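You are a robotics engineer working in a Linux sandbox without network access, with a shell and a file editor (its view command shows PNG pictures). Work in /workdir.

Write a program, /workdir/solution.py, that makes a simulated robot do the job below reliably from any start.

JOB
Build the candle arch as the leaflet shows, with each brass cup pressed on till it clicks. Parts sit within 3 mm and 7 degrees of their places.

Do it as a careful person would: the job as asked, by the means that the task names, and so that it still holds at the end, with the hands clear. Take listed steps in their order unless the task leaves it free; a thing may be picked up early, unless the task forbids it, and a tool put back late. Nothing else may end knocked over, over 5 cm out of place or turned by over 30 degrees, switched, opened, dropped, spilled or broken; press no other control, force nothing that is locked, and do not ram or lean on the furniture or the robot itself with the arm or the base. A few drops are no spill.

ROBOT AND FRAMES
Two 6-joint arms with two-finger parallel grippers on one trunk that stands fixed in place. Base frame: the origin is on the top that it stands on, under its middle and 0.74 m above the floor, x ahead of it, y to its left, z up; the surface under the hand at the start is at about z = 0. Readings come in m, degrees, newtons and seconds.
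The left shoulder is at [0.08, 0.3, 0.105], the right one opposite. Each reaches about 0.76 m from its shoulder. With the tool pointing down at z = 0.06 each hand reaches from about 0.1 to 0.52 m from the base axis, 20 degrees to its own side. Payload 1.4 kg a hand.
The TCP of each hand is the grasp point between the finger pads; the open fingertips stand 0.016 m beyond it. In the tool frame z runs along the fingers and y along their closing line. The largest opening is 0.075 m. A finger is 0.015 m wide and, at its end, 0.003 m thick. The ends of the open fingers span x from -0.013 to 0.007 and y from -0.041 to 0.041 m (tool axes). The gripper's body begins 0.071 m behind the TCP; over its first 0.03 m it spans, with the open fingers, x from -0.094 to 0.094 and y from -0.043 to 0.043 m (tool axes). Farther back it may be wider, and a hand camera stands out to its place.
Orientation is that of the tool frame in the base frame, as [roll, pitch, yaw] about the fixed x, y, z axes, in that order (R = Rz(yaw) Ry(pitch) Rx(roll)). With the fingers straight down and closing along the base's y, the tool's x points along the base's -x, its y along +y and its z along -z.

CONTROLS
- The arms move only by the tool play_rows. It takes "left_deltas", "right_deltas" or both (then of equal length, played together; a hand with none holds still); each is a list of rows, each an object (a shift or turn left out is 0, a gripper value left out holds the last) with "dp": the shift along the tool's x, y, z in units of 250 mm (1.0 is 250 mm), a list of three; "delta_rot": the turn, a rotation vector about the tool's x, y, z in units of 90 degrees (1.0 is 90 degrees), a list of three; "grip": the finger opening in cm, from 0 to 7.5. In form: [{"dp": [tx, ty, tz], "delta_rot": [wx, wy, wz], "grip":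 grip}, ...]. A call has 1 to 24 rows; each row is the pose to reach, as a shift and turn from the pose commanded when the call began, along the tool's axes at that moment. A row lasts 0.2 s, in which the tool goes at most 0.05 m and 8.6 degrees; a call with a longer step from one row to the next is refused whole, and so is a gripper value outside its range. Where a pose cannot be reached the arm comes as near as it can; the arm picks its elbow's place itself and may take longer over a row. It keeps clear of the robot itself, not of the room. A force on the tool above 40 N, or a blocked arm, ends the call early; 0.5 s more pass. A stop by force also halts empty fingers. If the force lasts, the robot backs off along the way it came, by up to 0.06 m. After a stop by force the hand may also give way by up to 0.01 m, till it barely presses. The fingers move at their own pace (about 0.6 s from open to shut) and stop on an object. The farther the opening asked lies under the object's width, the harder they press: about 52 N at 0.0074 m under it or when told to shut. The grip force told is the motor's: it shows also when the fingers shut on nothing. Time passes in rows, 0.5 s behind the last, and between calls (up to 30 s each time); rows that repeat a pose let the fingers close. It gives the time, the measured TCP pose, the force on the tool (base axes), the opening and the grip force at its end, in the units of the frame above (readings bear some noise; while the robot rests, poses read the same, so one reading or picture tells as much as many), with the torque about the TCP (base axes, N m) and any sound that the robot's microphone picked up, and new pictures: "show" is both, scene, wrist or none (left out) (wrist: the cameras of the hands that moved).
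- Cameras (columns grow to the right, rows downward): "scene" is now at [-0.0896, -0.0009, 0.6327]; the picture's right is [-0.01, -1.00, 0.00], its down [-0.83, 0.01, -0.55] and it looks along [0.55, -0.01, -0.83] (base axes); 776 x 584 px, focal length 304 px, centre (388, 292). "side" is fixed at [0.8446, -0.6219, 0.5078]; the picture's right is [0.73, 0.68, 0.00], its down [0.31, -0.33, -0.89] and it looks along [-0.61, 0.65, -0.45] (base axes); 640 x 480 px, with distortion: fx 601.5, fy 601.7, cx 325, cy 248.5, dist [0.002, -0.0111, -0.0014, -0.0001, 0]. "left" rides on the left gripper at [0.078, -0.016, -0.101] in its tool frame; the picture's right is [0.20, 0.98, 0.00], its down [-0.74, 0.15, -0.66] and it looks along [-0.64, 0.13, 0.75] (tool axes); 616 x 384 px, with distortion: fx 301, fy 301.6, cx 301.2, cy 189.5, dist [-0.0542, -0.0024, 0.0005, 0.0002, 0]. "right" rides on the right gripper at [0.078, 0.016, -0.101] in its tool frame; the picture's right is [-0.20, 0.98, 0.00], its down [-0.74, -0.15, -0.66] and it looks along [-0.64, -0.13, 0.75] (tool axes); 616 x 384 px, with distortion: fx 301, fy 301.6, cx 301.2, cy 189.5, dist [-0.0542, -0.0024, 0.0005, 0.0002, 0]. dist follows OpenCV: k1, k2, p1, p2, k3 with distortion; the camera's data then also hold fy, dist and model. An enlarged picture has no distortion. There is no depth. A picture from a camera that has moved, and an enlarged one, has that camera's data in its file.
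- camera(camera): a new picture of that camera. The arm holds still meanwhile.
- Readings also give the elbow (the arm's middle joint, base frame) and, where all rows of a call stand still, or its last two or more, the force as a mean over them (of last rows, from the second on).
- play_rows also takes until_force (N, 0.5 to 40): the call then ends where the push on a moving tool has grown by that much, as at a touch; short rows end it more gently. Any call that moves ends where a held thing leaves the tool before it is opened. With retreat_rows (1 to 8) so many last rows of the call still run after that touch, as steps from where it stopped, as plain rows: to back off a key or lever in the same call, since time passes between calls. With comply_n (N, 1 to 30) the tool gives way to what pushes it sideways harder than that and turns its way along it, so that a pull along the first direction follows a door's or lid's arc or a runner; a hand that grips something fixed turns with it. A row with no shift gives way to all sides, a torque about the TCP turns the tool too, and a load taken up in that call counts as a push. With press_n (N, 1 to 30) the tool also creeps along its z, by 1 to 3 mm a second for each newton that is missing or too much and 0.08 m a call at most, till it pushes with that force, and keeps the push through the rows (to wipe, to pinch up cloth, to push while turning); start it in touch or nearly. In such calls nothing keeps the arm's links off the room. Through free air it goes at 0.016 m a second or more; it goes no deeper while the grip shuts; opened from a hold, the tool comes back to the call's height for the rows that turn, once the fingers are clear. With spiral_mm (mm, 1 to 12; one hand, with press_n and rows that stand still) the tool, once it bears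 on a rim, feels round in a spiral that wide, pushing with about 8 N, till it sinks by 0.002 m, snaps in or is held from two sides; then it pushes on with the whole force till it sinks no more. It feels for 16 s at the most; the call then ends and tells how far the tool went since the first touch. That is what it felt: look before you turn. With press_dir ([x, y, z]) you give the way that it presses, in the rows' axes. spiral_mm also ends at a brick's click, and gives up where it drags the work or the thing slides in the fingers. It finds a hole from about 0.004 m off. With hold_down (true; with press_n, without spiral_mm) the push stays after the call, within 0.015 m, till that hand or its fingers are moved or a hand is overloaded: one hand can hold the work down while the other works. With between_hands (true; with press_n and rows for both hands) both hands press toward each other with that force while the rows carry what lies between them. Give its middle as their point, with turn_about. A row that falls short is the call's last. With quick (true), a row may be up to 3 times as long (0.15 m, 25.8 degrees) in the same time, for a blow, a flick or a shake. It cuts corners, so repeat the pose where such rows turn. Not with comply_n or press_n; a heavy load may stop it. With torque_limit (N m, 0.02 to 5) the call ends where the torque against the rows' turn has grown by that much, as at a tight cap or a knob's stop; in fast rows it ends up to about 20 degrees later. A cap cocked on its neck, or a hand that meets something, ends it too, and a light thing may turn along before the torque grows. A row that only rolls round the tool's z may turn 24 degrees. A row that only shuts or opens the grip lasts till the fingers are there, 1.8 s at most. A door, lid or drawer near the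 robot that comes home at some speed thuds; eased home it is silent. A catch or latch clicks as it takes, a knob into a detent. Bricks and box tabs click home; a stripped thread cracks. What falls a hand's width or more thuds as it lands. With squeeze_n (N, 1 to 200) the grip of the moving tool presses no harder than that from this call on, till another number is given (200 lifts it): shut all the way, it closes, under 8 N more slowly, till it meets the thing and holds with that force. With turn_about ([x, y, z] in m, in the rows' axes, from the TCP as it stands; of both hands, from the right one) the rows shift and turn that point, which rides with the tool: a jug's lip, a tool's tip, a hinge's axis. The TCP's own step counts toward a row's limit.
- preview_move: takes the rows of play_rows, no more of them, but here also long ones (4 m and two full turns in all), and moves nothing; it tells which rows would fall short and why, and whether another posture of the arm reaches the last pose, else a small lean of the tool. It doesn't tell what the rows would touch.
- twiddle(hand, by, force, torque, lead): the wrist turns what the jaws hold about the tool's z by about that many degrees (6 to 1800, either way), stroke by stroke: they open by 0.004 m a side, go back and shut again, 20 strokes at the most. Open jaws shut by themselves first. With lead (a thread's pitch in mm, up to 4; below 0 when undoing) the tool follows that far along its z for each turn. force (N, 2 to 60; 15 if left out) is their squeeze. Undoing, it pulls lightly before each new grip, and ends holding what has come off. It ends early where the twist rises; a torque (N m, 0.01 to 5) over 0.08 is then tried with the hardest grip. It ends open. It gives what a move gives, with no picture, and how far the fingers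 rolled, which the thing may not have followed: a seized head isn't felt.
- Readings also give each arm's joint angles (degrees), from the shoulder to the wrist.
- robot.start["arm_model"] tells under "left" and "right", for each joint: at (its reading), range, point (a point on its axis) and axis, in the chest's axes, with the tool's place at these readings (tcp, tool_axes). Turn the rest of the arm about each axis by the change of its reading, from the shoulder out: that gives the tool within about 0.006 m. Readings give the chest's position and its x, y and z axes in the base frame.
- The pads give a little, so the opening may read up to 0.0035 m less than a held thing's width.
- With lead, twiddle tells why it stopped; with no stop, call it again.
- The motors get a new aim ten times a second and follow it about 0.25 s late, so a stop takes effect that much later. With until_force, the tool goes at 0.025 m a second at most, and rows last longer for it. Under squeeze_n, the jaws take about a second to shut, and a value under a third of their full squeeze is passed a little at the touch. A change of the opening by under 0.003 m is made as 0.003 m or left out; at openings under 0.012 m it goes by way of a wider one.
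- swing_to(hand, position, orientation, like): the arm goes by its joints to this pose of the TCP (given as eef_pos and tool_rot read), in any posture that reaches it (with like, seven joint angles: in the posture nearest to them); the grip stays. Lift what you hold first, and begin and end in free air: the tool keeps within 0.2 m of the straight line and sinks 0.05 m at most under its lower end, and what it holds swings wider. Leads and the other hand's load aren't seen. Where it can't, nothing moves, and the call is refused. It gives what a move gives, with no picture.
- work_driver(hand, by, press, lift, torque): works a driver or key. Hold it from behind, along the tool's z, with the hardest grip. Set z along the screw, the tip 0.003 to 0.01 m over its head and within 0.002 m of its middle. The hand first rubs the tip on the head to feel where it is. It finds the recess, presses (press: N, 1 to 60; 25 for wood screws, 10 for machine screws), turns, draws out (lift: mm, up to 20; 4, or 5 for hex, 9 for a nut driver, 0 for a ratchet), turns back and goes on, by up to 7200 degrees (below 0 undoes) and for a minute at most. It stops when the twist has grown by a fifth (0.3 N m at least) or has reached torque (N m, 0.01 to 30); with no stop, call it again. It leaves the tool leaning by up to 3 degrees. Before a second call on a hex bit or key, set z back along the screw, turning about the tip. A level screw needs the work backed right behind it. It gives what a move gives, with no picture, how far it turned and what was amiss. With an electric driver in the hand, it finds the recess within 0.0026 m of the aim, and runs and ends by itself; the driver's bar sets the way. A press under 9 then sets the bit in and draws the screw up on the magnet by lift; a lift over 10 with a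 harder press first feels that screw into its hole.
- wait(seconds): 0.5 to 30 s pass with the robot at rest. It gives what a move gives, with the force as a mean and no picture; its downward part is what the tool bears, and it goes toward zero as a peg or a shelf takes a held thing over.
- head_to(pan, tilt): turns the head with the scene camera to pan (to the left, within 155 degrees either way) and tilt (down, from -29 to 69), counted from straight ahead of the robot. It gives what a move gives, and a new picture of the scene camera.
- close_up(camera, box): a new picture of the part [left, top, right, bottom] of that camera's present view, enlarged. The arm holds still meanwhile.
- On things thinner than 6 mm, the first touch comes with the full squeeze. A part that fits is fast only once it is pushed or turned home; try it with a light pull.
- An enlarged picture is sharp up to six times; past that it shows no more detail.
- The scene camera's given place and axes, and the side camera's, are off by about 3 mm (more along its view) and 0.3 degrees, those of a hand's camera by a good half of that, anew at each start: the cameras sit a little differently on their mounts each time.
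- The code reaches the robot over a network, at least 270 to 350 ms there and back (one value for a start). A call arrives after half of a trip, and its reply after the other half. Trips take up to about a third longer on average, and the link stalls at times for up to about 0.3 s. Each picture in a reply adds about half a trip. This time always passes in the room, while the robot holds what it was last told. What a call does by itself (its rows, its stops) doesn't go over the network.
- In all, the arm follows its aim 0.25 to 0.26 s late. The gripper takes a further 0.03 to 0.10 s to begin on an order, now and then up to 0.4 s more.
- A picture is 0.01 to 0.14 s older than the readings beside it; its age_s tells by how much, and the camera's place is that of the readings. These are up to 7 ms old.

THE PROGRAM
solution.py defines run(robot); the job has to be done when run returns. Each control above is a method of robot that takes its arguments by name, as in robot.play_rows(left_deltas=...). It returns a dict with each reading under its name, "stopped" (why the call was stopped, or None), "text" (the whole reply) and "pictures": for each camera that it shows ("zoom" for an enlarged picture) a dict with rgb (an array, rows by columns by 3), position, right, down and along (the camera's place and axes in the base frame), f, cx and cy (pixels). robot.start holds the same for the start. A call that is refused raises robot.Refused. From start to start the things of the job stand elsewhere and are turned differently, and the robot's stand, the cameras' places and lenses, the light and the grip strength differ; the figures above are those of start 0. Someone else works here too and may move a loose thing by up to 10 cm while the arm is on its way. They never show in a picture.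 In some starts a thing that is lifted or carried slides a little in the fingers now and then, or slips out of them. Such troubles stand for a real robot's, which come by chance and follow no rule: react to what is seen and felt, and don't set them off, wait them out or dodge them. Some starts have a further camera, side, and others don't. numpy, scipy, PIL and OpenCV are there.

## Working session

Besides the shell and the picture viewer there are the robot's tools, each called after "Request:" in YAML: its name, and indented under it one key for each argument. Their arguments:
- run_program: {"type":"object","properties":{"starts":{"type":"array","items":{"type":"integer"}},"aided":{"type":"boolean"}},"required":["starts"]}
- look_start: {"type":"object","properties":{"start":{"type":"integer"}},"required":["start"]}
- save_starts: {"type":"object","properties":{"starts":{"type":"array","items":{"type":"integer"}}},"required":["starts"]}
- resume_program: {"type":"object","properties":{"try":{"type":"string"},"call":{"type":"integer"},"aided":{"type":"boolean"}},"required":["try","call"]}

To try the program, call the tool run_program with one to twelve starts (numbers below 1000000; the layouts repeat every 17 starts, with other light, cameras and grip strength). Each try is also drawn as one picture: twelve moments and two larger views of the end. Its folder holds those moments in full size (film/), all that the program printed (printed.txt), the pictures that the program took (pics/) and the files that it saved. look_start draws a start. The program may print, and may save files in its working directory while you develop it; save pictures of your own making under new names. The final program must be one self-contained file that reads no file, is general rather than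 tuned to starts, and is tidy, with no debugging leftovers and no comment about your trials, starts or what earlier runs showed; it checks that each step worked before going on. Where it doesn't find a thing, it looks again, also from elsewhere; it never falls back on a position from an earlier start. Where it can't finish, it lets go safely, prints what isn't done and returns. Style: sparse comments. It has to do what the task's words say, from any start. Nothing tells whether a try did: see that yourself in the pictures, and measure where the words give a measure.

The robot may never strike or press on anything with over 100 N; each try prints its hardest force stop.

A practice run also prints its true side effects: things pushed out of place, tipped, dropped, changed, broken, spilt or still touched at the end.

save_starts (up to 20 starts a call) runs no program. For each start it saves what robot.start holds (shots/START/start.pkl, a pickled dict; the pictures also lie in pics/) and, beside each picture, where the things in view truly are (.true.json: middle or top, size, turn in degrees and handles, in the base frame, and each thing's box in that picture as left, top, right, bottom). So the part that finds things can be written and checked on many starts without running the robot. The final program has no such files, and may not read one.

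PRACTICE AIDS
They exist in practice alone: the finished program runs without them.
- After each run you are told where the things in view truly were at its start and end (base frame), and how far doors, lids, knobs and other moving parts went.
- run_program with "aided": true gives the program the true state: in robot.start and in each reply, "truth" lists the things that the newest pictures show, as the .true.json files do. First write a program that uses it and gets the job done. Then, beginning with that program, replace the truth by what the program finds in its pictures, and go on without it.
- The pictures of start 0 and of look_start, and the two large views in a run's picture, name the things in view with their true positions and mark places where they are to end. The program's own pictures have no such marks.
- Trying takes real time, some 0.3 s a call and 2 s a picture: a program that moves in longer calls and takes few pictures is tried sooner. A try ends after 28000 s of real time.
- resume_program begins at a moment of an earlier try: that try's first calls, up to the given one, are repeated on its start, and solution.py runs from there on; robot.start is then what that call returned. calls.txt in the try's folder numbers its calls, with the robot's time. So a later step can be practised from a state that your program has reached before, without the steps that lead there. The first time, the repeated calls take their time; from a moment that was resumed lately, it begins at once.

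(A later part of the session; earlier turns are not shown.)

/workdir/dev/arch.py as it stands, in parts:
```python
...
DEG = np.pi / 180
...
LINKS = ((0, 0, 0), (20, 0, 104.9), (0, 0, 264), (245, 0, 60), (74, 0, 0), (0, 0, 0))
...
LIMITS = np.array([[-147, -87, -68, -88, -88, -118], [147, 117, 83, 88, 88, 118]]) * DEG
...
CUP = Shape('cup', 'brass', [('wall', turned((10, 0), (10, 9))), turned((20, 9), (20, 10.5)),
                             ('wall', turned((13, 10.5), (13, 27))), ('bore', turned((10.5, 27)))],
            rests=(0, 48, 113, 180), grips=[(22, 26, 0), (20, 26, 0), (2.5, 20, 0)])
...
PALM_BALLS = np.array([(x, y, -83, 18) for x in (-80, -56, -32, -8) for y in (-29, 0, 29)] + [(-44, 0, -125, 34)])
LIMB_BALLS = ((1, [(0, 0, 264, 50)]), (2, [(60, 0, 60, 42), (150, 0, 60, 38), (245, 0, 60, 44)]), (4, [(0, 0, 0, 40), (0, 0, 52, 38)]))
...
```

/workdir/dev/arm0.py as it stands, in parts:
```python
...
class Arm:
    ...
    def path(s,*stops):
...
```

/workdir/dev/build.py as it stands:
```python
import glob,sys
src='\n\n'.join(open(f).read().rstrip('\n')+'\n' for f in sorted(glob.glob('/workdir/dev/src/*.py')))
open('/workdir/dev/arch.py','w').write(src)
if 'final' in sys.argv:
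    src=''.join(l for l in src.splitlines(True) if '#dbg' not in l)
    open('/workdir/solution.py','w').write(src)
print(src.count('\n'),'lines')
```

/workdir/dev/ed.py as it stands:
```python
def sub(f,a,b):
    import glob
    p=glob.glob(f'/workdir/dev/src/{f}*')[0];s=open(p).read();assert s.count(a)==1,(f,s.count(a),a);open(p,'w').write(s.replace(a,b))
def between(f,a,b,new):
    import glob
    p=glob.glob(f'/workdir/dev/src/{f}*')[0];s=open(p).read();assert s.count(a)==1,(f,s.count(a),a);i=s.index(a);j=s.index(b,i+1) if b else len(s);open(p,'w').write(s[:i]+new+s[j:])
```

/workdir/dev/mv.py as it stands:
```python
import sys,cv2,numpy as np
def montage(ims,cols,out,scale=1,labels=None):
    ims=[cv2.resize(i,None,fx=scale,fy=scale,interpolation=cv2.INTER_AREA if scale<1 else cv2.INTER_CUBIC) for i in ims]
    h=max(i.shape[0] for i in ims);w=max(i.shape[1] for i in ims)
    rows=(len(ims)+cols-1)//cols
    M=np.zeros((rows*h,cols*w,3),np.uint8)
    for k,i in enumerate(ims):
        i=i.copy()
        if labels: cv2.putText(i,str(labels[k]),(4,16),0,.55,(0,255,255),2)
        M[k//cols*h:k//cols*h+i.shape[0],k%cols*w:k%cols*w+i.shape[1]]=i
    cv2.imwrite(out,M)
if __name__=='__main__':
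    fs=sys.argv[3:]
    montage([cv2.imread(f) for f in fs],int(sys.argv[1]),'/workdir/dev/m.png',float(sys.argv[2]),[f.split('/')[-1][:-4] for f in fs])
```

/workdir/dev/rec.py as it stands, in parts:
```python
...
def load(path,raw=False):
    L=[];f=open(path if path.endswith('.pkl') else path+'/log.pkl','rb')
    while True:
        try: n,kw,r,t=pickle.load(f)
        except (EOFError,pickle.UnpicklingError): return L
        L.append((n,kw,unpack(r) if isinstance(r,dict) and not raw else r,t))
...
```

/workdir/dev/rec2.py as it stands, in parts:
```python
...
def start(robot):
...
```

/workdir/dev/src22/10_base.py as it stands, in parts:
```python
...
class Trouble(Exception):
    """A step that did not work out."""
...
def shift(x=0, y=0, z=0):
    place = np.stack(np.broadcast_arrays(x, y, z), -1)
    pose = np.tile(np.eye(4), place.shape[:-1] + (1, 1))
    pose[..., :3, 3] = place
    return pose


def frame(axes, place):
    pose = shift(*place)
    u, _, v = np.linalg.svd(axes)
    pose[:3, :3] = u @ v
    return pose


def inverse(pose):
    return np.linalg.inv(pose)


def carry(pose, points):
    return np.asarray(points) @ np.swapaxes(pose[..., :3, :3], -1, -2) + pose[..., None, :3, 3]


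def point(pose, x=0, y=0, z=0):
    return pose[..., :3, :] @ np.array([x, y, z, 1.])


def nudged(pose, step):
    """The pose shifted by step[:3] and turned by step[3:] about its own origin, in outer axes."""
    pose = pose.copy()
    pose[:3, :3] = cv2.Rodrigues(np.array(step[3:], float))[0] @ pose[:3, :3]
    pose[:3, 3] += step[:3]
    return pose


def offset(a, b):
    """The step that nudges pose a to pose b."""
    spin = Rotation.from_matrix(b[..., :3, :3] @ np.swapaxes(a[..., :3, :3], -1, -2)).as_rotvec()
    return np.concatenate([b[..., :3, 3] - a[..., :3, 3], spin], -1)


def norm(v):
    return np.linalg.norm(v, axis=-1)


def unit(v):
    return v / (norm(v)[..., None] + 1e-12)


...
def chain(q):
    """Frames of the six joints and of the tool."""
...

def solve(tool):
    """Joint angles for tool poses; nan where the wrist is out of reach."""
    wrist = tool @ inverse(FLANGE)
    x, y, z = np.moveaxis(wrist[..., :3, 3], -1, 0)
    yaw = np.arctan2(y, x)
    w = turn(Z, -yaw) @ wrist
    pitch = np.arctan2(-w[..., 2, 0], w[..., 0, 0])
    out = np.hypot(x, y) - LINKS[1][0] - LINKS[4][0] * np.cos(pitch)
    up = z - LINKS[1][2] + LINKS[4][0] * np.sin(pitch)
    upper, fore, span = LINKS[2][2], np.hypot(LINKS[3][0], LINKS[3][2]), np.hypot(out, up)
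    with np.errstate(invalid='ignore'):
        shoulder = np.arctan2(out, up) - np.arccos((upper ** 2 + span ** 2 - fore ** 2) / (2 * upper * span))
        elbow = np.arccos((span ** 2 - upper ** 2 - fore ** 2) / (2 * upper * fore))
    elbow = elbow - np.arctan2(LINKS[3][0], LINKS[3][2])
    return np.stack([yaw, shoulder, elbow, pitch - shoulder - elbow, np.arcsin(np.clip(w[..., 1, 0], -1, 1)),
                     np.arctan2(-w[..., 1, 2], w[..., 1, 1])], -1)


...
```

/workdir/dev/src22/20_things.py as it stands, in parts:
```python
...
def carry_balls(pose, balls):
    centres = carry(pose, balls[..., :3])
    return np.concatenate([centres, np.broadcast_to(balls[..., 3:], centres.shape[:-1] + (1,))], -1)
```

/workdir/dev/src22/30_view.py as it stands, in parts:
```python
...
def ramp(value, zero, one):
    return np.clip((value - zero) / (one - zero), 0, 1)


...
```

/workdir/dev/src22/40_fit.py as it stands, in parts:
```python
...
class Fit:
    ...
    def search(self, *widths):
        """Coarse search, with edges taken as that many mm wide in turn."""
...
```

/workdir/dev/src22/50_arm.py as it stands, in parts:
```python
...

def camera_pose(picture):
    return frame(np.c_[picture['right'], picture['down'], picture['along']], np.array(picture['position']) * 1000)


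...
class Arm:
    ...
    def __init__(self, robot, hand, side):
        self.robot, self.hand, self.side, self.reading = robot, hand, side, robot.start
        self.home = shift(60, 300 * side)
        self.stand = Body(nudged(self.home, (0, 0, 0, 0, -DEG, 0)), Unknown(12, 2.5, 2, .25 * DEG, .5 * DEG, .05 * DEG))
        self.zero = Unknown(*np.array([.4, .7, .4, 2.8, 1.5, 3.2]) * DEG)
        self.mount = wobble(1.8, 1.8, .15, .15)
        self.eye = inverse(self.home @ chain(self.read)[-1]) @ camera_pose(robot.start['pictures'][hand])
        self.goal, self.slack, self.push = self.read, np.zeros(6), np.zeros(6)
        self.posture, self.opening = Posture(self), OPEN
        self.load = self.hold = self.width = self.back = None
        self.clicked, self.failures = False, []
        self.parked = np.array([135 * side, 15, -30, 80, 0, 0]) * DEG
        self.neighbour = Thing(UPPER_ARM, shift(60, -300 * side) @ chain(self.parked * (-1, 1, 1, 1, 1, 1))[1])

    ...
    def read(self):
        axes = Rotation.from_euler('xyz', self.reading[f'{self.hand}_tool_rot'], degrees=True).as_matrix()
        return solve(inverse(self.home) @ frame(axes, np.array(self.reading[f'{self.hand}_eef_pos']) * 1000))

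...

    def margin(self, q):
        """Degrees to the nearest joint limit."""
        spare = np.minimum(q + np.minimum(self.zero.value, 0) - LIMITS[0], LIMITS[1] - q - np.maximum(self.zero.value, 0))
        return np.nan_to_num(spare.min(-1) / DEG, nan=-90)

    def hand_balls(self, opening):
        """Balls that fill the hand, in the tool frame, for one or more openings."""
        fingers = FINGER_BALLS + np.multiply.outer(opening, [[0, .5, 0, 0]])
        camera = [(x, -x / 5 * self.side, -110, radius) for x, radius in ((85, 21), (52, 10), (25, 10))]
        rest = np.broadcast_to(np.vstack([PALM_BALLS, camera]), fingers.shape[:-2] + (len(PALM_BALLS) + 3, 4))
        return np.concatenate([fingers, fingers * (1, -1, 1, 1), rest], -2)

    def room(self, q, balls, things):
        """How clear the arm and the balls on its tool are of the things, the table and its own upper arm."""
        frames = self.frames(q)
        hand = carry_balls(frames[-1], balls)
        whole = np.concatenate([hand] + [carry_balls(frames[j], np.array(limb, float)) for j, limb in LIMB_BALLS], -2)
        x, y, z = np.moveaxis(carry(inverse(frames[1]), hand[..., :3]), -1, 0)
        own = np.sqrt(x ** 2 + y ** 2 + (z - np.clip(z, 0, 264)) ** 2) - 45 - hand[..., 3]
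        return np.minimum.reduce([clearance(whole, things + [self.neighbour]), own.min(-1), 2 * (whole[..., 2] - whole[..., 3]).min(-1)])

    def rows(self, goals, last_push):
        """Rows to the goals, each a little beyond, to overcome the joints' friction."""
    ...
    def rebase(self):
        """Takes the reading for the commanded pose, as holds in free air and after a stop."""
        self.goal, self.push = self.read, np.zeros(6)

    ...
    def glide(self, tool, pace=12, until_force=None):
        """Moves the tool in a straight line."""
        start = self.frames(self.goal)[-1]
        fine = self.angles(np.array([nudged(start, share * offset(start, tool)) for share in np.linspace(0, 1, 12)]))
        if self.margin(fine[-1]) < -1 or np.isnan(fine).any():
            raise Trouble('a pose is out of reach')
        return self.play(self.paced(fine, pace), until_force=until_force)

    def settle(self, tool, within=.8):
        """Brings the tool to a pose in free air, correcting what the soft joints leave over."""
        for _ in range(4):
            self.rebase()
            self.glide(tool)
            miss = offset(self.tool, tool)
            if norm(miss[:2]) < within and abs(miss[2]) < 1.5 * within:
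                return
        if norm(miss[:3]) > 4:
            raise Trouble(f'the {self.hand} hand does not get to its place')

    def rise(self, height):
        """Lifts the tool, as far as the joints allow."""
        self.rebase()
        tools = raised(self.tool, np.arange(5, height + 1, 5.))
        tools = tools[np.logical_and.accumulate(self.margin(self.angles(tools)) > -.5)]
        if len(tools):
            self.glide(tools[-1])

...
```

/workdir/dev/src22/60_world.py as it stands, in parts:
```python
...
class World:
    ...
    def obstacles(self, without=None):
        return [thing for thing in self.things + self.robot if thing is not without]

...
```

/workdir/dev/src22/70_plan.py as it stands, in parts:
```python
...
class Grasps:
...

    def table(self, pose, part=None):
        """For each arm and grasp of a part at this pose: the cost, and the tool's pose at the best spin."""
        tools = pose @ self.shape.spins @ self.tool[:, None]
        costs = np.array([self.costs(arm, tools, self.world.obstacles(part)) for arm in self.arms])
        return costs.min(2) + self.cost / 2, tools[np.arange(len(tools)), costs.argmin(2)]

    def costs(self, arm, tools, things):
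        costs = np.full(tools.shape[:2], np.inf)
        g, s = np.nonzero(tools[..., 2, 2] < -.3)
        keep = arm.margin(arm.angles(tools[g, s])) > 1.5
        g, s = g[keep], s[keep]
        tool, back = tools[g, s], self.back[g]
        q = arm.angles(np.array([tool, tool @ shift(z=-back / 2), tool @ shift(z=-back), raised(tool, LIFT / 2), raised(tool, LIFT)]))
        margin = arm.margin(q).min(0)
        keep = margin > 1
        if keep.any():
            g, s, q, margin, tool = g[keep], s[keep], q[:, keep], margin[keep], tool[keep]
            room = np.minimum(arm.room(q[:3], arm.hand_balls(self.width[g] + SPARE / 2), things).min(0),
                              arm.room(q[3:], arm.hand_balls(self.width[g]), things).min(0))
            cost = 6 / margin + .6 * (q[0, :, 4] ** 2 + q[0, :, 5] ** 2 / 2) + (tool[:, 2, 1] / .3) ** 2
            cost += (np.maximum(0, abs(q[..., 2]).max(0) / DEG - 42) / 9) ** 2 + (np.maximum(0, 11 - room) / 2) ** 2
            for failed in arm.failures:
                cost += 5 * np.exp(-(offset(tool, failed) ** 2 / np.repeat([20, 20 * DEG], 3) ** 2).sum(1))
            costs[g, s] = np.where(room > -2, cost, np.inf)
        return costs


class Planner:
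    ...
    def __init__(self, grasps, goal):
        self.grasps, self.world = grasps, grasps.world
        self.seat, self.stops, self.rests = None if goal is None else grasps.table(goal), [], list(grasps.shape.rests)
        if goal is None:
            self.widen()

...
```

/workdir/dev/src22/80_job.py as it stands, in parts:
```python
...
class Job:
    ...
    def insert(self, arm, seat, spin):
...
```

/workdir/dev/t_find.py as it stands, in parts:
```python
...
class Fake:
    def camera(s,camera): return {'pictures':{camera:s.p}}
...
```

```bash
cd /workdir/dev; export OMP_NUM_THREADS=1 OPENBLAS_NUM_THREADS=1; cat tools.py replay.py rv.py; cat src/30_view.py
```

```text
import sys,glob,time;sys.path.insert(0,'/workdir/dev')
import numpy as np,cv2,json
import arch as A
from arch import *
from rec import load
from mv import montage
np.set_printoptions(precision=2,suppress=True,linewidth=190)
K6=np.array([1,1,1,DEG,DEG,DEG])
NAMES={'candle arch foot':FOOT,'short column':SHORT,'medium column':MEDIUM,'tall column':TALL,'wooden heart':HEART,'wooden star':STAR,'arch candle':CANDLE,'brass candle cup':CUP}
def truths(L):
    T={}
    for n,k,r,t in L:
        if isinstance(r,dict):
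            for x in r.get('truth',[]): T[x['name'],tuple(x['centre'])]=x
    return list(T.values())
def overlay(view,things,scale=1):
    d=Drawing(view,things);im=view.rgb[...,::-1].copy()
    if scale!=1: im=cv2.resize(im,None,fx=scale,fy=scale,interpolation=cv2.INTER_CUBIC)
    key={};lab=np.array([key.setdefault((id(p[1]),p[2]),len(key)) for p in d.pieces]+[-1])
    idx=np.full(im.shape[:2],-1,np.int16)
    for k,p in enumerate(d.pieces): cv2.fillConvexPoly(idx,(((p[4]+.5)*scale-.5)*16).astype(np.int32),k,shift=4)
    lab=lab[idx];e=(lab!=np.roll(lab,-1,0))|(lab!=np.roll(lab,-1,1));im[e]=(255,255,0);return im
import copyreg
SHAPES={s.name:s for s in [FOOT,WOOD_TRAY,CANDLE_TRAY,LEAFLET,BASKET,POLE,PLINTH,UPPER_ARM,PALM,FOREARM,WRIST,*KIT]}
SHAPES.update({f'camera{k}':v for k,v in CAMERAS.items()});SHAPES['camera']=CAMERAS[1].__class__('camera','robot',[block(62,0,72,72,-84,-124)])
SHAPES.update({f'finger{k}':v for k,v in FINGERS.items()})
def get_shape(n): return SHAPES[n]
copyreg.pickle(Shape,lambda s:(get_shape,([k for k,v in SHAPES.items() if v is s][0],)))
def crops(views,things,at,size=45,px=200,plain=False):
    out=[]
    for v in views:
        u=v.project([at])[0];r=size*v.f/norm(point(v.pose)-at);k=px/(2*r)
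        M=np.array([[k,0,px/2-k*u[0]],[0,k,px/2-k*u[1]]])
        im=cv2.warpAffine(v.rgb[...,::-1],M,(px,px),flags=cv2.INTER_CUBIC)
        if not plain:
            d=Drawing(v,things);key={};lab=np.array([key.setdefault((id(p[1]),p[2]),len(key)) for p in d.pieces]+[-1]);idx=np.full((px,px),-1,np.int16)
            for j,p in enumerate(d.pieces): cv2.fillConvexPoly(idx,((p[4]*k+M[:,2])*16).clip(-1e6,1e6).astype(np.int32),j,shift=4)
            lab=lab[idx];im[(lab!=np.roll(lab,-1,0))|(lab!=np.roll(lab,-1,1))]=(255,255,0)
        out.append(im)
    return out
# state(run,n): the job as dumped before call n+1, with a robot that replays the logged replies from there on
from tools import *
import pickle,rec,rec2
LOGS={}
class Replay:
    class Refused(Exception): pass
    def __init__(s,L,n): s.L,s.n=L,n
    def __getattr__(s,name):
        if name=='snap' or name.startswith('__'): raise AttributeError
        def call(**kw):
            s.n+=1;n,k,r,t=s.L[s.n];assert n==name,(n,name,s.n);r=rec.unpack(r);s.truth=r.get('truth');return r
        return call
def state(run,n,tag='align'):
    run=f'/workdir/runs/{run}'
    if run not in LOGS: LOGS[run]=load(run,raw=True)
    job,*args=pickle.load(open(f'{run}/st/{n:04d}_{tag}.pkl','rb'))
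    job.robot=Replay(LOGS[run],n)
    for a in job.arms: a.robot=job.robot
    return job,args
def dumps(run,tag='align'):
    return sorted(int(f.split('/')[-1][:4]) for f in glob.glob(f'/workdir/runs/{run}/st/*_{tag}.pkl'))
from replay import *
run=sys.argv[1];print(dumps(run,'review'))
n=int(sys.argv[2]);job,args=state(run,n,'review')
keep=[]
old=A.World.find_parts
def fp(s,views,seats):
    keep.append(list(views));return old(s,views,seats)
A.World.find_parts=fp
A.print=lambda *a:print(*a) if not str(a[0]).startswith(('    fit','review','fixture')) else 0
try: job.review()
except AssertionError as e: print('diverged',e)
rows=[]
for at in eval(sys.argv[3]):
    at=np.array(at,float);V=closest(keep[-1],at)
    c=crops(V,job.world.things,at,px=220);c+=[c[0]*0]*(6-len(c));rows.append(np.hstack(c))
cv2.imwrite('/tmp/rv.png',np.vstack(rows))
for p in job.world.parts: print(p.shape.name,p.middle.round(),round(lean(p.pose)/DEG))
h=[p for p in job.world.parts if p.shape is HEART and not p.parent]
for p in h: job.world.forget(p)
V=keep[-1];ims=[]
for v in V[:12]:
    e=evidence(v,'white',job.world.things)[1:-1,1:-1]
    im=v.rgb[...,::-1].copy()//2;im[...,2]=np.where(e>0,128+127*e,im[...,2]);im[...,0]=np.where(e<-.5,160,im[...,0])
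    ims.append(cv2.resize(im,(480,330)))
ims+=[ims[0]*0]*(12-len(ims))
cv2.imwrite('/tmp/ev.png',np.vstack([np.hstack(ims[k:k+4]) for k in(0,4,8)]))
# ---------------------------------------------------------------- pictures

def ramp(value, zero, one):
    return np.clip((value - zero) / (one - zero), 0, 1)


def sample(image, uv):
    flat = uv.reshape(-1, 2).astype(np.float32)
    rows = np.resize(flat, (len(flat) // 4096 + 1, min(4096, max(1, len(flat))), 2))
    values = cv2.remap(image, rows, None, cv2.INTER_LINEAR, borderMode=cv2.BORDER_REPLICATE)
    return values.reshape((-1,) + image.shape[2:])[:len(flat)].reshape(uv.shape[:-1] + image.shape[2:])


def colour_maps(rgb):
    """How much each pixel looks like each material, judged against the wood of the table."""
    r, g, b = np.log(cv2.GaussianBlur(rgb.astype(np.float32), (0, 0), .8) + 8).transpose(2, 0, 1)
    warm, gold = r - g, g - b
    wood = (abs(warm - .3) < .14) & (abs(gold - .38) < .17) & (r > 4.4)
    if wood.mean() > .04:
        cast = np.clip((.29, .37) - np.percentile([warm[wood], gold[wood]], 60, axis=1), -.04, .04)
        warm, gold, r = warm + cast[0], gold + cast[1], r + 5.2 - np.median(r[wood])
    red, brass, pale = ramp(warm - gold, .1, .5), ramp(gold, .55, .9), ramp(warm + gold, .55, .35)
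    maps = {'red': red, 'brass': brass, 'yellow': ramp(gold, .5, .8), 'hole': g / -.6, 'robot': r / -.6,
            'green': ramp(warm, .2, -.12), 'slate': ramp(warm + gold, .5, .15) * ramp(r, 5.3, 5.05),
            'white': pale * ramp(r + 1.5 * np.clip(warm + gold, 0, .25), 4.8, 5.05) * ramp(warm, -.12, -.04),
            'beech': ramp(warm + gold, .15, .35) * (1 - red) * (1 - brass), 'wood': (1 - pale) * (1 - red) * (1 - brass)}
    maps = {colour: image.astype(np.float16) for colour, image in maps.items()}
    return dict(maps, wall=maps['brass'], bore=maps['brass'])


class View(Body):
    """A picture without distortion. `cover` holds the robot's own parts in it."""

    def __init__(self, picture, base, error, parent=None, cover=()):
        super().__init__(base, error, parent)
        self.cover = list(cover)
        self.f, self.centre = picture['f'], np.array([picture['cx'], picture['cy']])
        self.rgb = picture['rgb']
        if 'dist' in picture:
            lens = np.array([[self.f, 0, self.centre[0]], [0, picture['fy'], self.centre[1]], [0, 0, 1]])
            ideal = lens.copy()
            ideal[1, 1] = self.f
            self.rgb = cv2.undistort(self.rgb, lens, np.array(picture['dist']), None, ideal)
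        self.size = np.array(self.rgb.shape[1::-1])
        self.light = cv2.GaussianBlur((self.rgb.astype(np.float32) / 255) ** 2.2, (0, 0), .7)
        self.maps = colour_maps(self.rgb)

    def pixels(self, local):
        return local[..., :2] / np.maximum(local[..., 2:], 1) * self.f + self.centre

    def project(self, points):
        return self.pixels(carry(inverse(self.pose), points))

    def looks(self, colour, uv):
        u, v = np.moveaxis(np.clip(uv + .5, 0, self.size - 1).astype(int), -1, 0)
        return self.maps[colour][v, u].astype(np.float32)

    def contrast(self, colour, uv, across):
        return np.clip(self.looks(colour, uv - across) - self.looks(colour, uv + across), 0, 1)

    def shows(self, uv, margin=2):
        return ((uv >= margin) & (uv <= self.size - 1 - margin)).all(-1)

    def ground(self, uv, z=0):
        pose = self.pose
        rays = np.c_[(uv - self.centre) / self.f, np.ones(len(uv))] @ pose[:3, :3].T
        return pose[:3, 3] + rays * ((z - pose[2, 3]) / np.minimum(rays[:, 2:], -1e-3))


class Drawing:
    """The things as a view should show them, painted piece by piece from far to near."""

    def __init__(self, view, things):
        eye, back = view.pose[:3, 3], inverse(view.pose)
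        self.view, self.pieces = view, []
        for thing in list(things) + view.cover:
            pose = thing.pose
            to_camera, to_world, level = back @ pose, shift(*-eye) @ pose, (eye - pose[:3, 3]) @ pose[:3, 2]
            for k, (colour, points) in enumerate(thing.shape.pieces):
                if thing.sunk:
                    if points[:, 2].max() <= thing.sunk:
                        continue
                    points = np.maximum(points, (-np.inf, -np.inf, thing.sunk))
                middle = points.mean(0)
                x, y, z = to_world[:3, :3] @ ((0, 0, thing.shape.height / 2) if thing.shape in KIT else middle) + to_world[:3, 3]
                far = np.hypot(x, y) + .2 * abs(z) + abs(middle[2] - level) / 1000
                if k < thing.shape.flat:
                    far = 1e5 - 100 * points[:, 2].max() - k
                local = points @ to_camera[:3, :3].T + to_camera[:3, 3]
                ahead = local[:, 2] > 8
                uv = view.pixels(local[ahead]).astype(np.float32)
                if len(uv) > 2 and (uv.max(0) > 0).all() and (uv.min(0) < view.size).all():
                    hull = cv2.convexHull(uv, returnPoints=False).ravel()
                    self.pieces.append((-far if colour != 'robot' else 0, thing, colour, points[ahead][hull], uv[hull]))
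        self.pieces.sort(key=lambda piece: piece[0])
        self.index = np.full(view.size[::-1], -1, np.int16)
        for k, piece in enumerate(self.pieces):
            cv2.fillConvexPoly(self.index, (piece[4] * 16).astype(np.int32), k, shift=4)

    def mask(self, test):
        return np.array([test(piece[1], piece[2]) for piece in self.pieces] + [False])[self.index]

    def edges(self, things):
        """Visible points on the outlines of the things, where the colour changes."""
        view, found = self.view, {}
        colours = np.array([piece[2] for piece in self.pieces] + [''])
        for k, (_, thing, colour, points, uv) in enumerate(self.pieces):
            if thing not in things:
                continue
            run = np.roll(uv, -1, 0) - uv
            way = np.r_[0, np.cumsum(np.minimum(norm(run), 600))]
            count = int(np.clip(way[-1] / 3, 8, 160 if colour in ('green', 'slate') else 50))
            side, share = np.divmod(np.interp((np.arange(count) + .5) * way[-1] / count, way, np.arange(len(way))), 1)
            side = side.astype(int)
            at = points[side] + share[:, None] * (np.roll(points, -1, 0) - points)[side]
            normal, seen = unit(run[side, ::-1] * (1, -1)), view.project(carry(thing.pose, at))
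            u, v = np.clip(seen + .5 + normal * np.array([-1.5, 2.5])[:, None, None], 0, view.size - 1).astype(int).T
            inner, outer = self.index[v, u].T
            keep = view.shows(seen, 5) & (colours[inner] == colour) & (colours[outer] != colour) & (outer < k)
            found.setdefault((thing, colour), []).append(np.c_[at, normal][keep])
        found = {key: np.vstack(rows) for key, rows in found.items()}
        return [Outline(view, *key, rows[:, :3], rows[:, 3:]) for key, rows in found.items() if len(rows)]


class Outline:
    """Edge points of one colour on one thing in one view."""

    def __init__(self, view, thing, colour, points, normal):
        self.view, self.thing, self.colour, self.normal = view, thing, colour, normal
        eye, pose = view.pose, thing.pose
        world = carry(pose, points)
        local = carry(inverse(eye), world)
        self.uv, self.scale = view.pixels(local), view.f / local[:, 2]
        flow = (eye[:3, :2].T - (local[:, :2] / local[:, 2:])[..., None] * eye[:3, 2]) * self.scale[:, None, None]
        self.flows = {thing: np.concatenate([flow, np.cross((world - pose[:3, 3])[:, None], flow)], -1),
                      view: -np.concatenate([flow, np.cross((world - eye[:3, 3])[:, None], flow)], -1)}

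    def match(self, reach):
        """How many pixels out the real edge lies, and how sure that is."""
        view, normal = self.view, self.normal[:, None]
        reach = np.maximum(2.5, reach * self.scale)[:, None]
        steps = np.arange(-np.ceil(reach.max()) - 2, np.ceil(reach.max()) + 2.1, .5)
        line = self.uv[:, None] + normal * steps[:, None]
        profile = sum(sample(view.light, line + k * normal[..., ::-1] * (1, -1)) for k in (-1, 0, 1)) / 3
        slope = norm(profile[:, 3:] - profile[:, :-3]) / (norm(profile).mean(1, keepdims=True) + .01)
        steps, line = steps[1:-2] + .25, line[:, 1:-2] + normal / 4
        right = view.contrast(self.colour, line, 2.2 * normal) + .3 * (self.colour in ('beech', 'white', 'wall', 'bore'))
        peak = (slope >= np.roll(slope, 1, 1)) & (slope > np.roll(slope, -1, 1)) & (abs(steps) <= reach)
        score = peak * ramp(slope, .04, .14) * ramp(right, .12, .45)
        rows, best = np.arange(len(line)), (score * np.sqrt(slope) * np.exp(-(steps / reach) ** 2)).argmax(1)
        best = np.clip(best, 1, len(steps) - 2)
        before, top, after = (slope[rows, best + k] for k in (-1, 0, 1))
        miss = steps[best] + np.clip((before - after) / np.minimum(before - 2 * top + after, -1e-6) / 4, -.5, .5)
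        return miss, score[rows, best]
```

```bash
cd /workdir/dev; export OMP_NUM_THREADS=1 OPENBLAS_NUM_THREADS=1; cat > calls.py <<'E'
from tools import *
def show(run,a,b):
    L=load('/workdir/runs/'+run,raw=True);prev={}
    for i in range(a,b+1):
        n,k,r,t=L[i]
        if not isinstance(r,dict): print(i,n,r);continue
        if n!='play_rows': print(i,n,k);continue
        h='left' if 'left_deltas' in k else 'right';side=1 if h=='left' else -1;rows=k[h+'_deltas']
        pose=frame(Rotation.from_euler('xyz',r[h+'_tool_rot'],degrees=True).as_matrix(),np.array(r[h+'_eef_pos'])*1000)
        print(i,h,len(rows),'d',(pose[:3,:3]@np.array(rows[-1]['dp'])*250).round(1),'tcp',point(pose).round(1),'q',(solve(inverse(shift(60,300*side))@pose)/DEG).round(1),'F',r[h+'_wrist_force'],'gap',r[h+'_finger_gap'],k.get('until_force',''),(r['stopped'] or '')[:60],r.get('heard',''),[l for l in r['text'].splitlines() if 'short' in l or 'reach' in l][:1])
if __name__=='__main__': show(sys.argv[1],int(sys.argv[2]),int(sys.argv[3]))
E
python3 calls.py 030_start171 78 92; python3 calls.py 030_start181 38 45; grep -n calibrate ../runs/030_start181/dbg.txt ../runs/030_start171/dbg.txt; grep -n 'travel' ../runs/030_start181/dbg.txt | head -5
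```

```text
78 left 24 d [-249.4 -420.    89. ] tcp [ 307.  -155.4  164.3] q [-60.5  30.3 -26.9  47.7  -2.7  -1.5] F [-1.4, 2.5, -1.8] gap 0.0205    []
79 left 2 d [ 16.6 -29.3 -56.1] tcp [ 323.6 -185.8  107.4] q [-60.6  38.4 -27.   39.7  -2.6  -1.6] F [-1.8, 2.7, -1.9] gap 0.0205    []
80 camera {'camera': 'left'}
81 close_up {'camera': 'scene', 'box': [402, 221, 546, 329]}
82 left 2 d [  5.1   1.8 -20.2] tcp [ 329.9 -184.8   87.8] q [-60.   38.7 -22.9  35.   -2.8  -1.1] F [0.6, -1.4, 1.0] gap 0.0205    []
83 left 1 d [-2.6 -0.5  1.6] tcp [ 327.2 -184.2   85.7] q [-60.2  38.6 -22.3  34.8  -2.7  -1.2] F [0.8, -2.3, 0.4] gap 0.0205    []
84 left 1 d [1.  0.2 2.4] tcp [ 328.  -183.8   88.3] q [-60.1  38.1 -22.   34.5  -2.8  -1.5] F [1.3, -3.0, 0.2] gap 0.0205    []
85 camera {'camera': 'left'}
86 close_up {'camera': 'scene', 'box': [402, 221, 546, 329]}
87 left 1 d [-0.8 -1.8 -6.8] tcp [ 326.9 -186.3   84.5] q [-60.3  38.4 -21.5  33.6  -2.7  -1.5] F [-0.6, 1.5, -0.4] gap 0.0205    []
88 left 1 d [ 0.3  2.6 -2. ] tcp [ 327.2 -184.4   81.8] q [-60.1  38.5 -21.1  33.5  -3.   -1.5] F [-1.5, 2.5, 0.3] gap 0.0205    []
89 left 1 d [ 0.4 -0.9  3.5] tcp [ 327.8 -186.8   86.3] q [-60.2  38.6 -22.2  34.1  -2.8  -1.7] F [-1.9, 2.9, -1.4] gap 0.0205    []
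90 left 1 d [ 0.   1.5 -3.3] tcp [ 325.8 -183.6   79.3] q [-60.3  38.3 -20.4  33.2  -2.7  -1.6] F [-0.2, 0.5, -0.8] gap 0.0205    []
91 wait {'seconds': 1.5}
92 left 4 d [-0.3  1.4 38.7] tcp [ 328.4 -182.9  120.3] q [-60.   38.2 -29.3  41.8  -2.9  -1.5] F [-1.3, 1.6, -0.5] gap 0.0205    []
38 right 21 d [ 243.6 -299.7   76.8] tcp [  56.6 -151.   173.5] q [ 80.1 -30.8  25.2  82.5  -0.6  43.9] F [0.5, 0.0, 0.1] gap 0.0751    []
39 camera {'camera': 'right'}
40 right 19 d [ 60.1 -19.  -10.2] tcp [  43.2 -203.3  225.5] q [ 66.2 -59.8  25.   84.3  10.8  32.5] F [0.4, 0.2, -0.1] gap 0.0751    ["right hand out of reach, approached as far as the arm can: row 5 (row 5: the arm can't take that pose from this posture; short by 0.013 m and 5.0 degrees)"]
41 camera {'camera': 'right'}
42 right 9 d [  90.5 -151.8  -89.5] tcp [ 236.  -178.5  168.6] q [ 23.5 -10.6  14.3  80.6   4.4  40.4] F [-1.4, 0.6, 0.6] gap 0.0751  stopped in row 9 (right hand): the arm was blocked; the comm  []
43 wait {'seconds': 1.5}
44 right 3 d [-0.8 -0.9 30.2] tcp [ 234.3 -177.9  198.5] q [23.2 -9.2  6.3 87.3  5.5 38.6] F [-1.0, -0.2, -1.6] gap 0.0751    []
45 right 22 d [-91.3 576.2 -33.3] tcp [-203.4 -559.3  247.6] q [-135.5   14.6  -30.1   80.2    0.1   -0.1] F [0.0, -0.7, 0.9] gap 0.0751    []
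../runs/030_start181/dbg.txt:6:c21 calibrate left 7 [1.2 1.5 1.2 1.3 1.2 0.8 0.5] [-0.1  0.7 -0.   0.6 -0.7  0.9] [0.6 0.6 0.3]
../runs/030_start181/dbg.txt:7:c37 calibrate right 7 [3.4 1.9 1.1 2.2 2.6 3.  5.6] [ 0.3  1.1  0.  -3.6 -0.3  3.3] [-16.8  -0.3   0. ]
../runs/030_start171/dbg.txt:6:c21 calibrate left 7 [0.8 1.8 1.5 0.7 1.1 0.8 1. ] [0.  0.9 0.  0.8 0.  2.4] [ 2.6 -0.3 -0.1]
../runs/030_start171/dbg.txt:7:c37 calibrate right 7 [1.  1.3 3.7 1.6 1.5 1.3 1.3] [-0.1  0.3  0.2 -2.   0.5  4.9] [-8.9 -3.9 -1.3]
```

```bash
cd /workdir/dev; export OMP_NUM_THREADS=1 OPENBLAS_NUM_THREADS=1; cat > reach.py <<'E'
from tools import *
import re
for run in sorted(glob.glob('../runs/02[12]_*')):
    out=[];L=open(run+'/dbg.txt').read().splitlines();q=None
    for i,l in enumerate(L):
        if 'aim cup' in l:
            q=np.array(re.findall(r'q \[([^\]]*)\]',l)[0].split(),float)*DEG;sh=re.findall(r'share \[\[([\d.]+), ([\d.]+)\]',l)[0]
        elif ' aim ' in l: q=None
        if 'lowered 2.5' in l and q is not None:
            at=np.array(re.findall(r'\[([^\]]*)\]',l)[0].split(),float)
            out.append(f'r{norm(point(chain(q)[-1])[:2]):.0f}/{q[0]/DEG:.0f}/{sh[1]} off {norm(at[:2]):.1f} z{at[2]:.1f}{"S" if "True" in l else ""}')
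    print(run[8:],' | '.join(out))
E
python3 reach.py; grep -h -A8 'aim cup' ../runs/021_start143/dbg.txt | grep -v near | cut -c1-170 | head -30
```

```text
021_start136 
021_start137 
021_start138 
021_start139 
021_start142 
021_start143 
021_start145 
021_start146 
021_start148 
021_start149 
021_start150 
021_start152 
022_start153 r333/-27/0.81 off 2.2 z2.5 | r333/-27/0.81 off 0.4 z6.8S | r329/-28/0.81 off 0.2 z3.9 | r329/-28/0.81 off 0.1 z2.2 | r329/-28/0.81 off 0.4 z3.0 | r328/-26/0.76 off 1.6 z3.7 | r328/-26/0.76 off 1.3 z2.9 | r328/-26/0.76 off 0.4 z2.5 | r328/-26/0.76 off 1.4 z2.0 | r333/-27/0.84 off 1.3 z2.0 | r333/-27/0.84 off 1.5 z2.7 | r333/-27/0.84 off 1.4 z2.9 | r333/-27/0.77 off 0.5 z1.8 | r333/-27/0.77 off 1.2 z3.9 | r333/-27/0.77 off 1.8 z1.8 | r333/-27/0.77 off 0.1 z3.4 | r329/-26/0.73 off 0.4 z2.2 | r329/-26/0.73 off 2.9 z6.9S | r330/-27/0.79 off 0.5 z3.4 | r330/-27/0.79 off 1.7 z2.9
022_start154 
022_start157 r458/42/0.67 off 1.0 z4.6 | r458/42/0.67 off 1.1 z1.6 | r458/42/0.67 off 1.5 z6.1 | r458/42/0.67 off 0.9 z0.8 | r458/42/0.67 off 1.5 z7.1S | r461/42/0.7 off 0.4 z3.0S | r456/42/0.7 off 1.4 z9.2S | r456/42/0.71 off 1.2 z3.3S | r456/42/0.71 off 1.3 z3.6 | r456/42/0.71 off 1.5 z2.4S | r456/42/0.71 off 0.8 z9.3S | r458/41/0.71 off 0.4 z10.7S | r462/41/0.63 off 5.0 z9.4S
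022_start158 r332/-26/0.67 off 1.2 z4.2 | r332/-26/0.67 off 0.9 z2.6 | r332/-26/0.67 off 0.7 z3.1 | r332/-26/0.67 off 0.9 z2.6 | r333/-25/0.66 off 1.7 z2.7 | r333/-25/0.66 off 1.9 z3.6 | r333/-25/0.66 off 0.8 z1.3 | r333/-25/0.66 off 0.9 z3.9 | r333/-25/0.66 off 0.9 z2.7 | r334/-25/0.66 off 2.0 z7.8S | r335/-26/0.63 off 0.9 z3.6 | r335/-26/0.63 off 1.1 z2.4 | r335/-26/0.63 off 0.4 z3.0 | r335/-26/0.63 off 2.7 z2.9 | r335/-25/0.66 off 0.9 z3.1 | r335/-25/0.66 off 2.2 z2.5 | r335/-25/0.66 off 3.1 z3.1 | r337/-25/0.58 off 2.3 z2.8 | r337/-25/0.58 off 1.9 z3.5 | r337/-25/0.58 off 1.2 z1.7 | r337/-25/0.58 off 2.5 z6.0S | r332/-25/0.6 off 0.5 z2.5 | r365/39/0.67 off 0.3 z2.9 | r365/39/0.67 off 1.3 z1.6 | r365/39/0.67 off 2.6 z7.4S | r365/38/0.65 off 1.1 z1.2 | r365/38/0.64 off 1.0 z2.7 | r365/38/0.64 off 2.8 z8.8S | r361/38/0.66 off 0.7 z3.3 | r361/38/0.66 off 2.6 z7.6S | r365/38/0.64 off 0.9 z3.9 | r365/38/0.64 off 1.4 z1.9 | r369/38/0.62 off 1.9 z4.2S | r366/38/0.59 off 1.2 z3.5S | r366/38/0.59 off 2.5 z3.5 | r366/38/0.59 off 3.1 z2.9 | r366/38/0.59 off 1.6 z9.8S
022_start161 
022_start164 
c252 aim cup share [[0.56, 0.61], [0.68, 0.8], [0.85, 0.8]] hold [-0.5  0.1  1.8  0.2  1.3  0. ] foot [ 0.2 -0.7] at [ 0.2 -2.9 45.8] q [-9. -4. 16. 62.  2. -0.]
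c256     [fit c256] true-est [ 0.3 -0.2 -0.1] tilt 1 est 1
c256 aim cup share [[0.57, 0.63], [0.86, 0.87], [0.83, 0.8]] hold [ 0.1  0.  -0.1  0.1 -0.1  0. ] foot [0.1 0.3] at [ 0.4 -1.2 14.7] q [-9. -5. 24. 54.  2. -0.]
c259   above [0.2 0.5 9.5] [ 1.4 -1.  -0.1]
c264     [fit c264] true-est [ 1.1 -0.   0.1] tilt 0 est 2
c264   left [0.62, 0.64] 0.0 [ 0.7 -0.2  0.4  0.5 -1.6  0. ] foot [-0.4 -0.6]
c267     [fit c267] 
c267 seize cup [337.4 262.4  72.7] moved [ 0.2 -0.1  0.1] share [0.6, 0.59] q [-8. -5. 19. 61.  0.  0.] open 12.0
c271   gap 24.3 miss [-0.7 -0.7 -0.8] force [ 0.4 -0.7  1.3]
c272   press 12 [-0.5 -0.1 -0.9] [-0.4  0.6  8.7]
--
c292 aim cup share [[0.59, 0.69], [0.77, 0.89], [0.59, 0.82]] hold [-1.   0.1  1.7 -0.1 -1.7  0. ] foot [0.2 0.1] at [-1.2  0.2 43.8] q [ 49.  30. -26.  70.  -0.  -1.]
c295     [fit c295] true-est [ 0.2  0.1 -2. ] tilt 2 est 4
c295 aim cup share [[0.63, 0.64], [0.78, 0.78], [0.44, 0.83]] hold [-0.1 -0.1  0.  -0.2 -2.2  0. ] foot [ 0.1 -0. ] at [-0.2  0.4 16.5] q [ 49.  31. -21.  66.   0.  -1.]
c296   above [-0.5 -0.1  7.6] [-1.9 -2.6 -1. ]
c301     [fit c301] true-est [0.1 1.3 0.7] tilt 0 est 2
c301   left [0.64, 0.64] 0.0 [ 0.6  0.  -0.2  0.3 -2.1  0. ] foot [-0.6 -0.1]
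c307     [fit c307] 
c307 seize cup [337.6  23.2  72.5] moved [-0.2  1.  -0. ] share [0.62, 0.62] q [-45.  19.  -8.  64.   0.   3.] open 12.0
c311   gap 24.3 miss [-0.6  0.6 -0.3] force [0.3 0.  1.1]
c312   press 12 [ 0.5  0.7 -2.1] [-0.6  0.  11.6]
--
c329 aim cup share [[0.66, 0.61], [0.84, 0.85], [0.81, 0.83]] hold [0.6 0.  0.  0.4 0.1 0. ] foot [ 0.5 -0.1] at [-0.   0.4 46.2] q [-20.  -0.   7.  68.   1.  -2.]
c333     [fit c333] 
c333 aim cup share [[0.67, 0.62], [0.87, 0.85], [0.88, 0.8]] hold [-0.5 -0.1  0.8  0.3 -2.2  0. ] foot [-0.3 -0.6] at [ 0.   0.5 15.6] q [-20.  -1.  14.  61.   1.  -1.]
c336   above [ 0.4 -0.   8.8] [ 0.7  0.2 -0.5]
c341     [fit c341] 
c341   left [0.65, 0.73] 0.0 [ 0.6  0.3  1.4  0.6 -1.2  0. ] foot [-0.5 -0.2]
c344     [fit c344] 
c344 seize cup [337.5 202.4  96.9] moved [ 0.6 -0.   0.4] share [0.62, 0.61] q [-20.  -1.  10.  67.   1.  -2.] open 12.0
```

```bash
cd /workdir/dev; export OMP_NUM_THREADS=1 OPENBLAS_NUM_THREADS=1; cat > screen.py <<'E'
from tools import *
import re
head=np.array([-90,0,633.]);out=[]
for run in sorted(glob.glob('../runs/021_*')+glob.glob('../runs/030_*')):
    for l in open(run+'/dbg.txt'):
        m=re.search(r'seize (.*?) \[([^\]]*)\].*share \[([\d.]+), ([\d.]+)\] q \[([^\]]*)\]',l)
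        if not m: continue
        at=np.array(m[2].split(),float);q=np.array(m[5].split(),float)*DEG
        side=min((1,-1),key=lambda s:norm(point(shift(60,300*s)@chain(q)[-1])-at))
        F=[shift(60,300*side)@f for f in chain(q)]
        b=np.concatenate([carry_balls(F[j],np.array(limb,float)) for j,limb in LIMB_BALLS+((6,PALM_BALLS),)])
        gap=(norm(np.cross(b[:,:3]-at,unit(head-at)))-b[:,3]).min()
        out.append((gap,float(m[4]),float(m[3])))
D=np.array(out)
for lo,hi in((-99,-10),(-10,0),(0,10),(10,20),(20,30),(30,45),(45,999)):
    k=(D[:,0]>=lo)&(D[:,0]<hi)&(D[:,2]>.4);print(lo,hi,k.sum(),(D[k,1]<.1).sum(),(D[k,1]<.45).sum())
E
python3 screen.py; cat ed.py
```

```text
-99 -10 6 5 5
-10 0 6 6 6
0 10 9 2 2
10 20 12 1 2
20 30 21 0 1
30 45 44 2 2
45 999 63 6 8
def sub(f,a,b):
    import glob
    p=glob.glob(f'/workdir/dev/src/{f}*')[0];s=open(p).read();assert s.count(a)==1,(f,s.count(a),a);open(p,'w').write(s.replace(a,b))
def between(f,a,b,new):
    import glob
    p=glob.glob(f'/workdir/dev/src/{f}*')[0];s=open(p).read();assert s.count(a)==1,(f,s.count(a),a);i=s.index(a);j=s.index(b,i+1) if b else len(s);open(p,'w').write(s[:i]+new+s[j:])
```

```bash
cd /workdir/dev; export OMP_NUM_THREADS=1 OPENBLAS_NUM_THREADS=1; python3 - <<'E'
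from ed import *
sub('50',"""        self.goal, self.slack, self.push = self.read""","""        self.head = point(camera_pose(robot.start['pictures']['scene']))
        self.goal, self.slack, self.push = self.read""")
between('50',"    def margin(self, q):","    def hand_balls","""    def margin(self, q):
        \"\"\"Degrees to the nearest joint limit, or to where the wrist comes over the shoulder.\"\"\"
        spare = np.minimum(q + np.minimum(self.zero.value, 0) - LIMITS[0], LIMITS[1] - q - np.maximum(self.zero.value, 0))
        return np.nan_to_num(np.minimum(spare.min(-1) / DEG, (outreach(q) - 60) / 5), nan=-90)

""")
sub('10',"""def solve(tool):""","""def outreach(q):
    \"\"\"How far the wrist stands out from the first axis.\"\"\"
    pitches = np.cumsum(q[..., 1:4], -1)
    links = np.array(LINKS[2:5])
    return LINKS[1][0] + (links[:, 0] * np.cos(pitches) + links[:, 2] * np.sin(pitches)).sum(-1)


def solve(tool):""")
between('50',"    def room(self, q, balls, things):","        x, y, z = np.moveaxis(carry(inverse(frames[1])","""    def screens(self, q):
        \"\"\"From 0 to 1: how far the arm hides its fingers from the head camera.\"\"\"
        frames = self.frames(q)
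        balls, at = filled(frames, PALM_BALLS), point(frames[-1])[..., None, :]
        return ramp((norm(np.cross(balls[..., :3] - at, unit(self.head - at))) - balls[..., 3]).min(-1), 25, 0)

    def room(self, q, balls, things):
        \"\"\"How clear the arm and the balls on its tool are of the things, the table and its own upper arm.\"\"\"
        frames = self.frames(q)
        hand, whole = carry_balls(frames[-1], balls), filled(frames, balls)
""")
sub('50',"""def camera_pose(picture):""","""def filled(frames, hand):
    \"\"\"The balls on an arm's tool and those in its limbs.\"\"\"
    return np.concatenate([carry_balls(frames[j], np.array(balls, float)) for j, balls in ((-1, hand), *LIMB_BALLS)], -2)


def camera_pose(picture):""")
between('50',"        for _ in range(4):\n            self.rebase()\n            self.glide(tool)","    def rise(","""        for share in (1, 1, .7, .6, .6):
            self.rebase()
            self.glide(nudged(self.tool, share * offset(self.tool, tool)))
            miss = offset(self.tool, tool)
            if norm(miss[:2]) < within and abs(miss[2]) < 1.5 * within:
                return
        if norm(miss[:3]) > 5:
            raise Trouble(f'the {self.hand} hand does not get to its place')

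""")
sub('70',"""    def table(self, pose, part=None):
        \"\"\"For each arm and grasp of a part at this pose: the cost, and the tool's pose at the best spin.\"\"\"""","""    def table(self, pose, part=None, care=1):
        \"\"\"For each arm and grasp of a part at this pose: the cost, and the tool's pose at the best spin.

        `care` weighs a short, steady reach and a clear view for the head camera.
        \"\"\"""")
sub('70',"self.costs(arm, tools, self.world.obstacles(part))","self.costs(arm, tools, self.world.obstacles(part), care)")
sub('70',"def costs(self, arm, tools, things):","def costs(self, arm, tools, things, care):")
sub('70',"""            for failed in arm.failures:""","""            cost += care * (2.5 * arm.screens(q[0]) + (outreach(q[0]) / 430) ** 4)
            for failed in arm.failures:""")
sub('70',"""        self.seat, self.stops, self.rests = None if goal is None else grasps.table(goal), [], list(grasps.shape.rests)
""","""        self.seat = None if goal is None else grasps.table(goal, care=5 if grasps.shape is CUP else 1)
        self.stops, self.rests = [], list(grasps.shape.rests)
""")
E
python3 build.py; python3 - <<'E'
import sys;sys.path.insert(0,'/workdir/dev')
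from tools import *
for q in ([66,-60,25,84,11,32],[-27,0,24,54,0,0],[-60,38,-22,35,-3,-2],[42,25,-15,60,0,0],[135,15,-30,80,0,0],[80,-31,25,82,0,44]):
    q=np.array(q)*DEG;print(outreach(q).round(),norm(point(chain(q)[5])[:2]).round(),norm(point(chain(q)[6])[:2]).round())
E
cat t_plan.py | head -40
```

```text
1740 lines
6.0 6.0 99.0
284.0 284.0 275.0
481.0 481.0 552.0
409.0 409.0 424.0
341.0 341.0 371.0
139.0 139.0 152.0
from tools import *
import pickle
SH={s.name:s for s in [FOOT,WOOD_TRAY,CANDLE_TRAY,LEAFLET,BASKET,*KIT]}
class Fake: pass
for s in sys.argv[1:]:
    R=Fake();R.start=pickle.load(open(f'shots/{s}/start.pkl','rb'));arms=[Arm(R,h,k) for h,k in(('left',1),('right',-1))];W=World(arms)
    T,C=pickle.load(open(f'dev/world{s}.pkl','rb'))
    for a in arms: a.zero.value,a.stand.error.value=C[a.hand]
    for n,p,k in T:
        t=Thing(SH[n],p,sunk=k)
        if SH[n] in KIT: W.parts.append(t)
        else: W.fixtures[SH[n]]=t
    F=W.fixtures[FOOT].pose;cols=[SHORT,SHORT,MEDIUM,MEDIUM,TALL]
    seats=[(sh,F@shift(x,y,12)) for sh,(x,y) in zip([STAR,HEART,HEART]+cols,SLOTS+HOLES)]
    seats+=[(CUP,p@shift(z=sh.height-7)) for sh,p in seats[3:]];seats+=[(CANDLE,p@shift(z=10.5)) for sh,p in seats[8:]]
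    loose=list(W.parts);print('START',s);t00=time.time();A.print=lambda *a:None
    for sh,goal in seats:
        c=[p for p in loose if p.shape is sh]
        if not c: W.parts.append(Thing(sh,goal));continue
        out=sh.name[:6]+':'
        while True:
            t0=time.time();P=Planner(W,arms,sh,goal);tb=[P.tables(p.pose,p) for p in c];first=np.array([[x[0] for x in t] for t in tb])
            try: k,a,g,stop,tool=P.best(first)
            except Trouble as e: out+=f' FAIL seat {point(goal).round()} {[c.min() for c,_ in P.seat]} pick {first.min((1,2))}';stop=None;k=0;break
            stop=tool@inverse(P.grasps.tool[g]) if stop else None;tot=(first+P.onward()[0]).min();q0=arms[a].angles(tb[k][a][1][g])/DEG;q1=arms[a].angles(tool)/DEG
            tl=P.grasps.tool[g];phi=np.arctan2(np.hypot(tl[0,2],tl[1,2]),-tl[2,2])/DEG
            out+=f' [{arms[a].hand[0]} c{tot:.0f} h{P.grasps.pinch[g][2,3]:.0f} phi{phi:.0f} j56 {q0[4]:.0f},{q0[5]:.0f}>{q1[4]:.0f},{q1[5]:.0f}'+(f' via {point(stop).round()[:2]} {lean(stop)/DEG:.0f}' if stop is not None else '')+f' {time.time()-t0:.1f}s]'
            if stop is None: break
            c[k].put(stop);c=[c[k]]
        c[k].put(goal);loose.remove(c[k])
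        if 'via' in out or 'FAIL' in out or tot>9: print('  ',out)
    print('   total',round(time.time()-t00))
```

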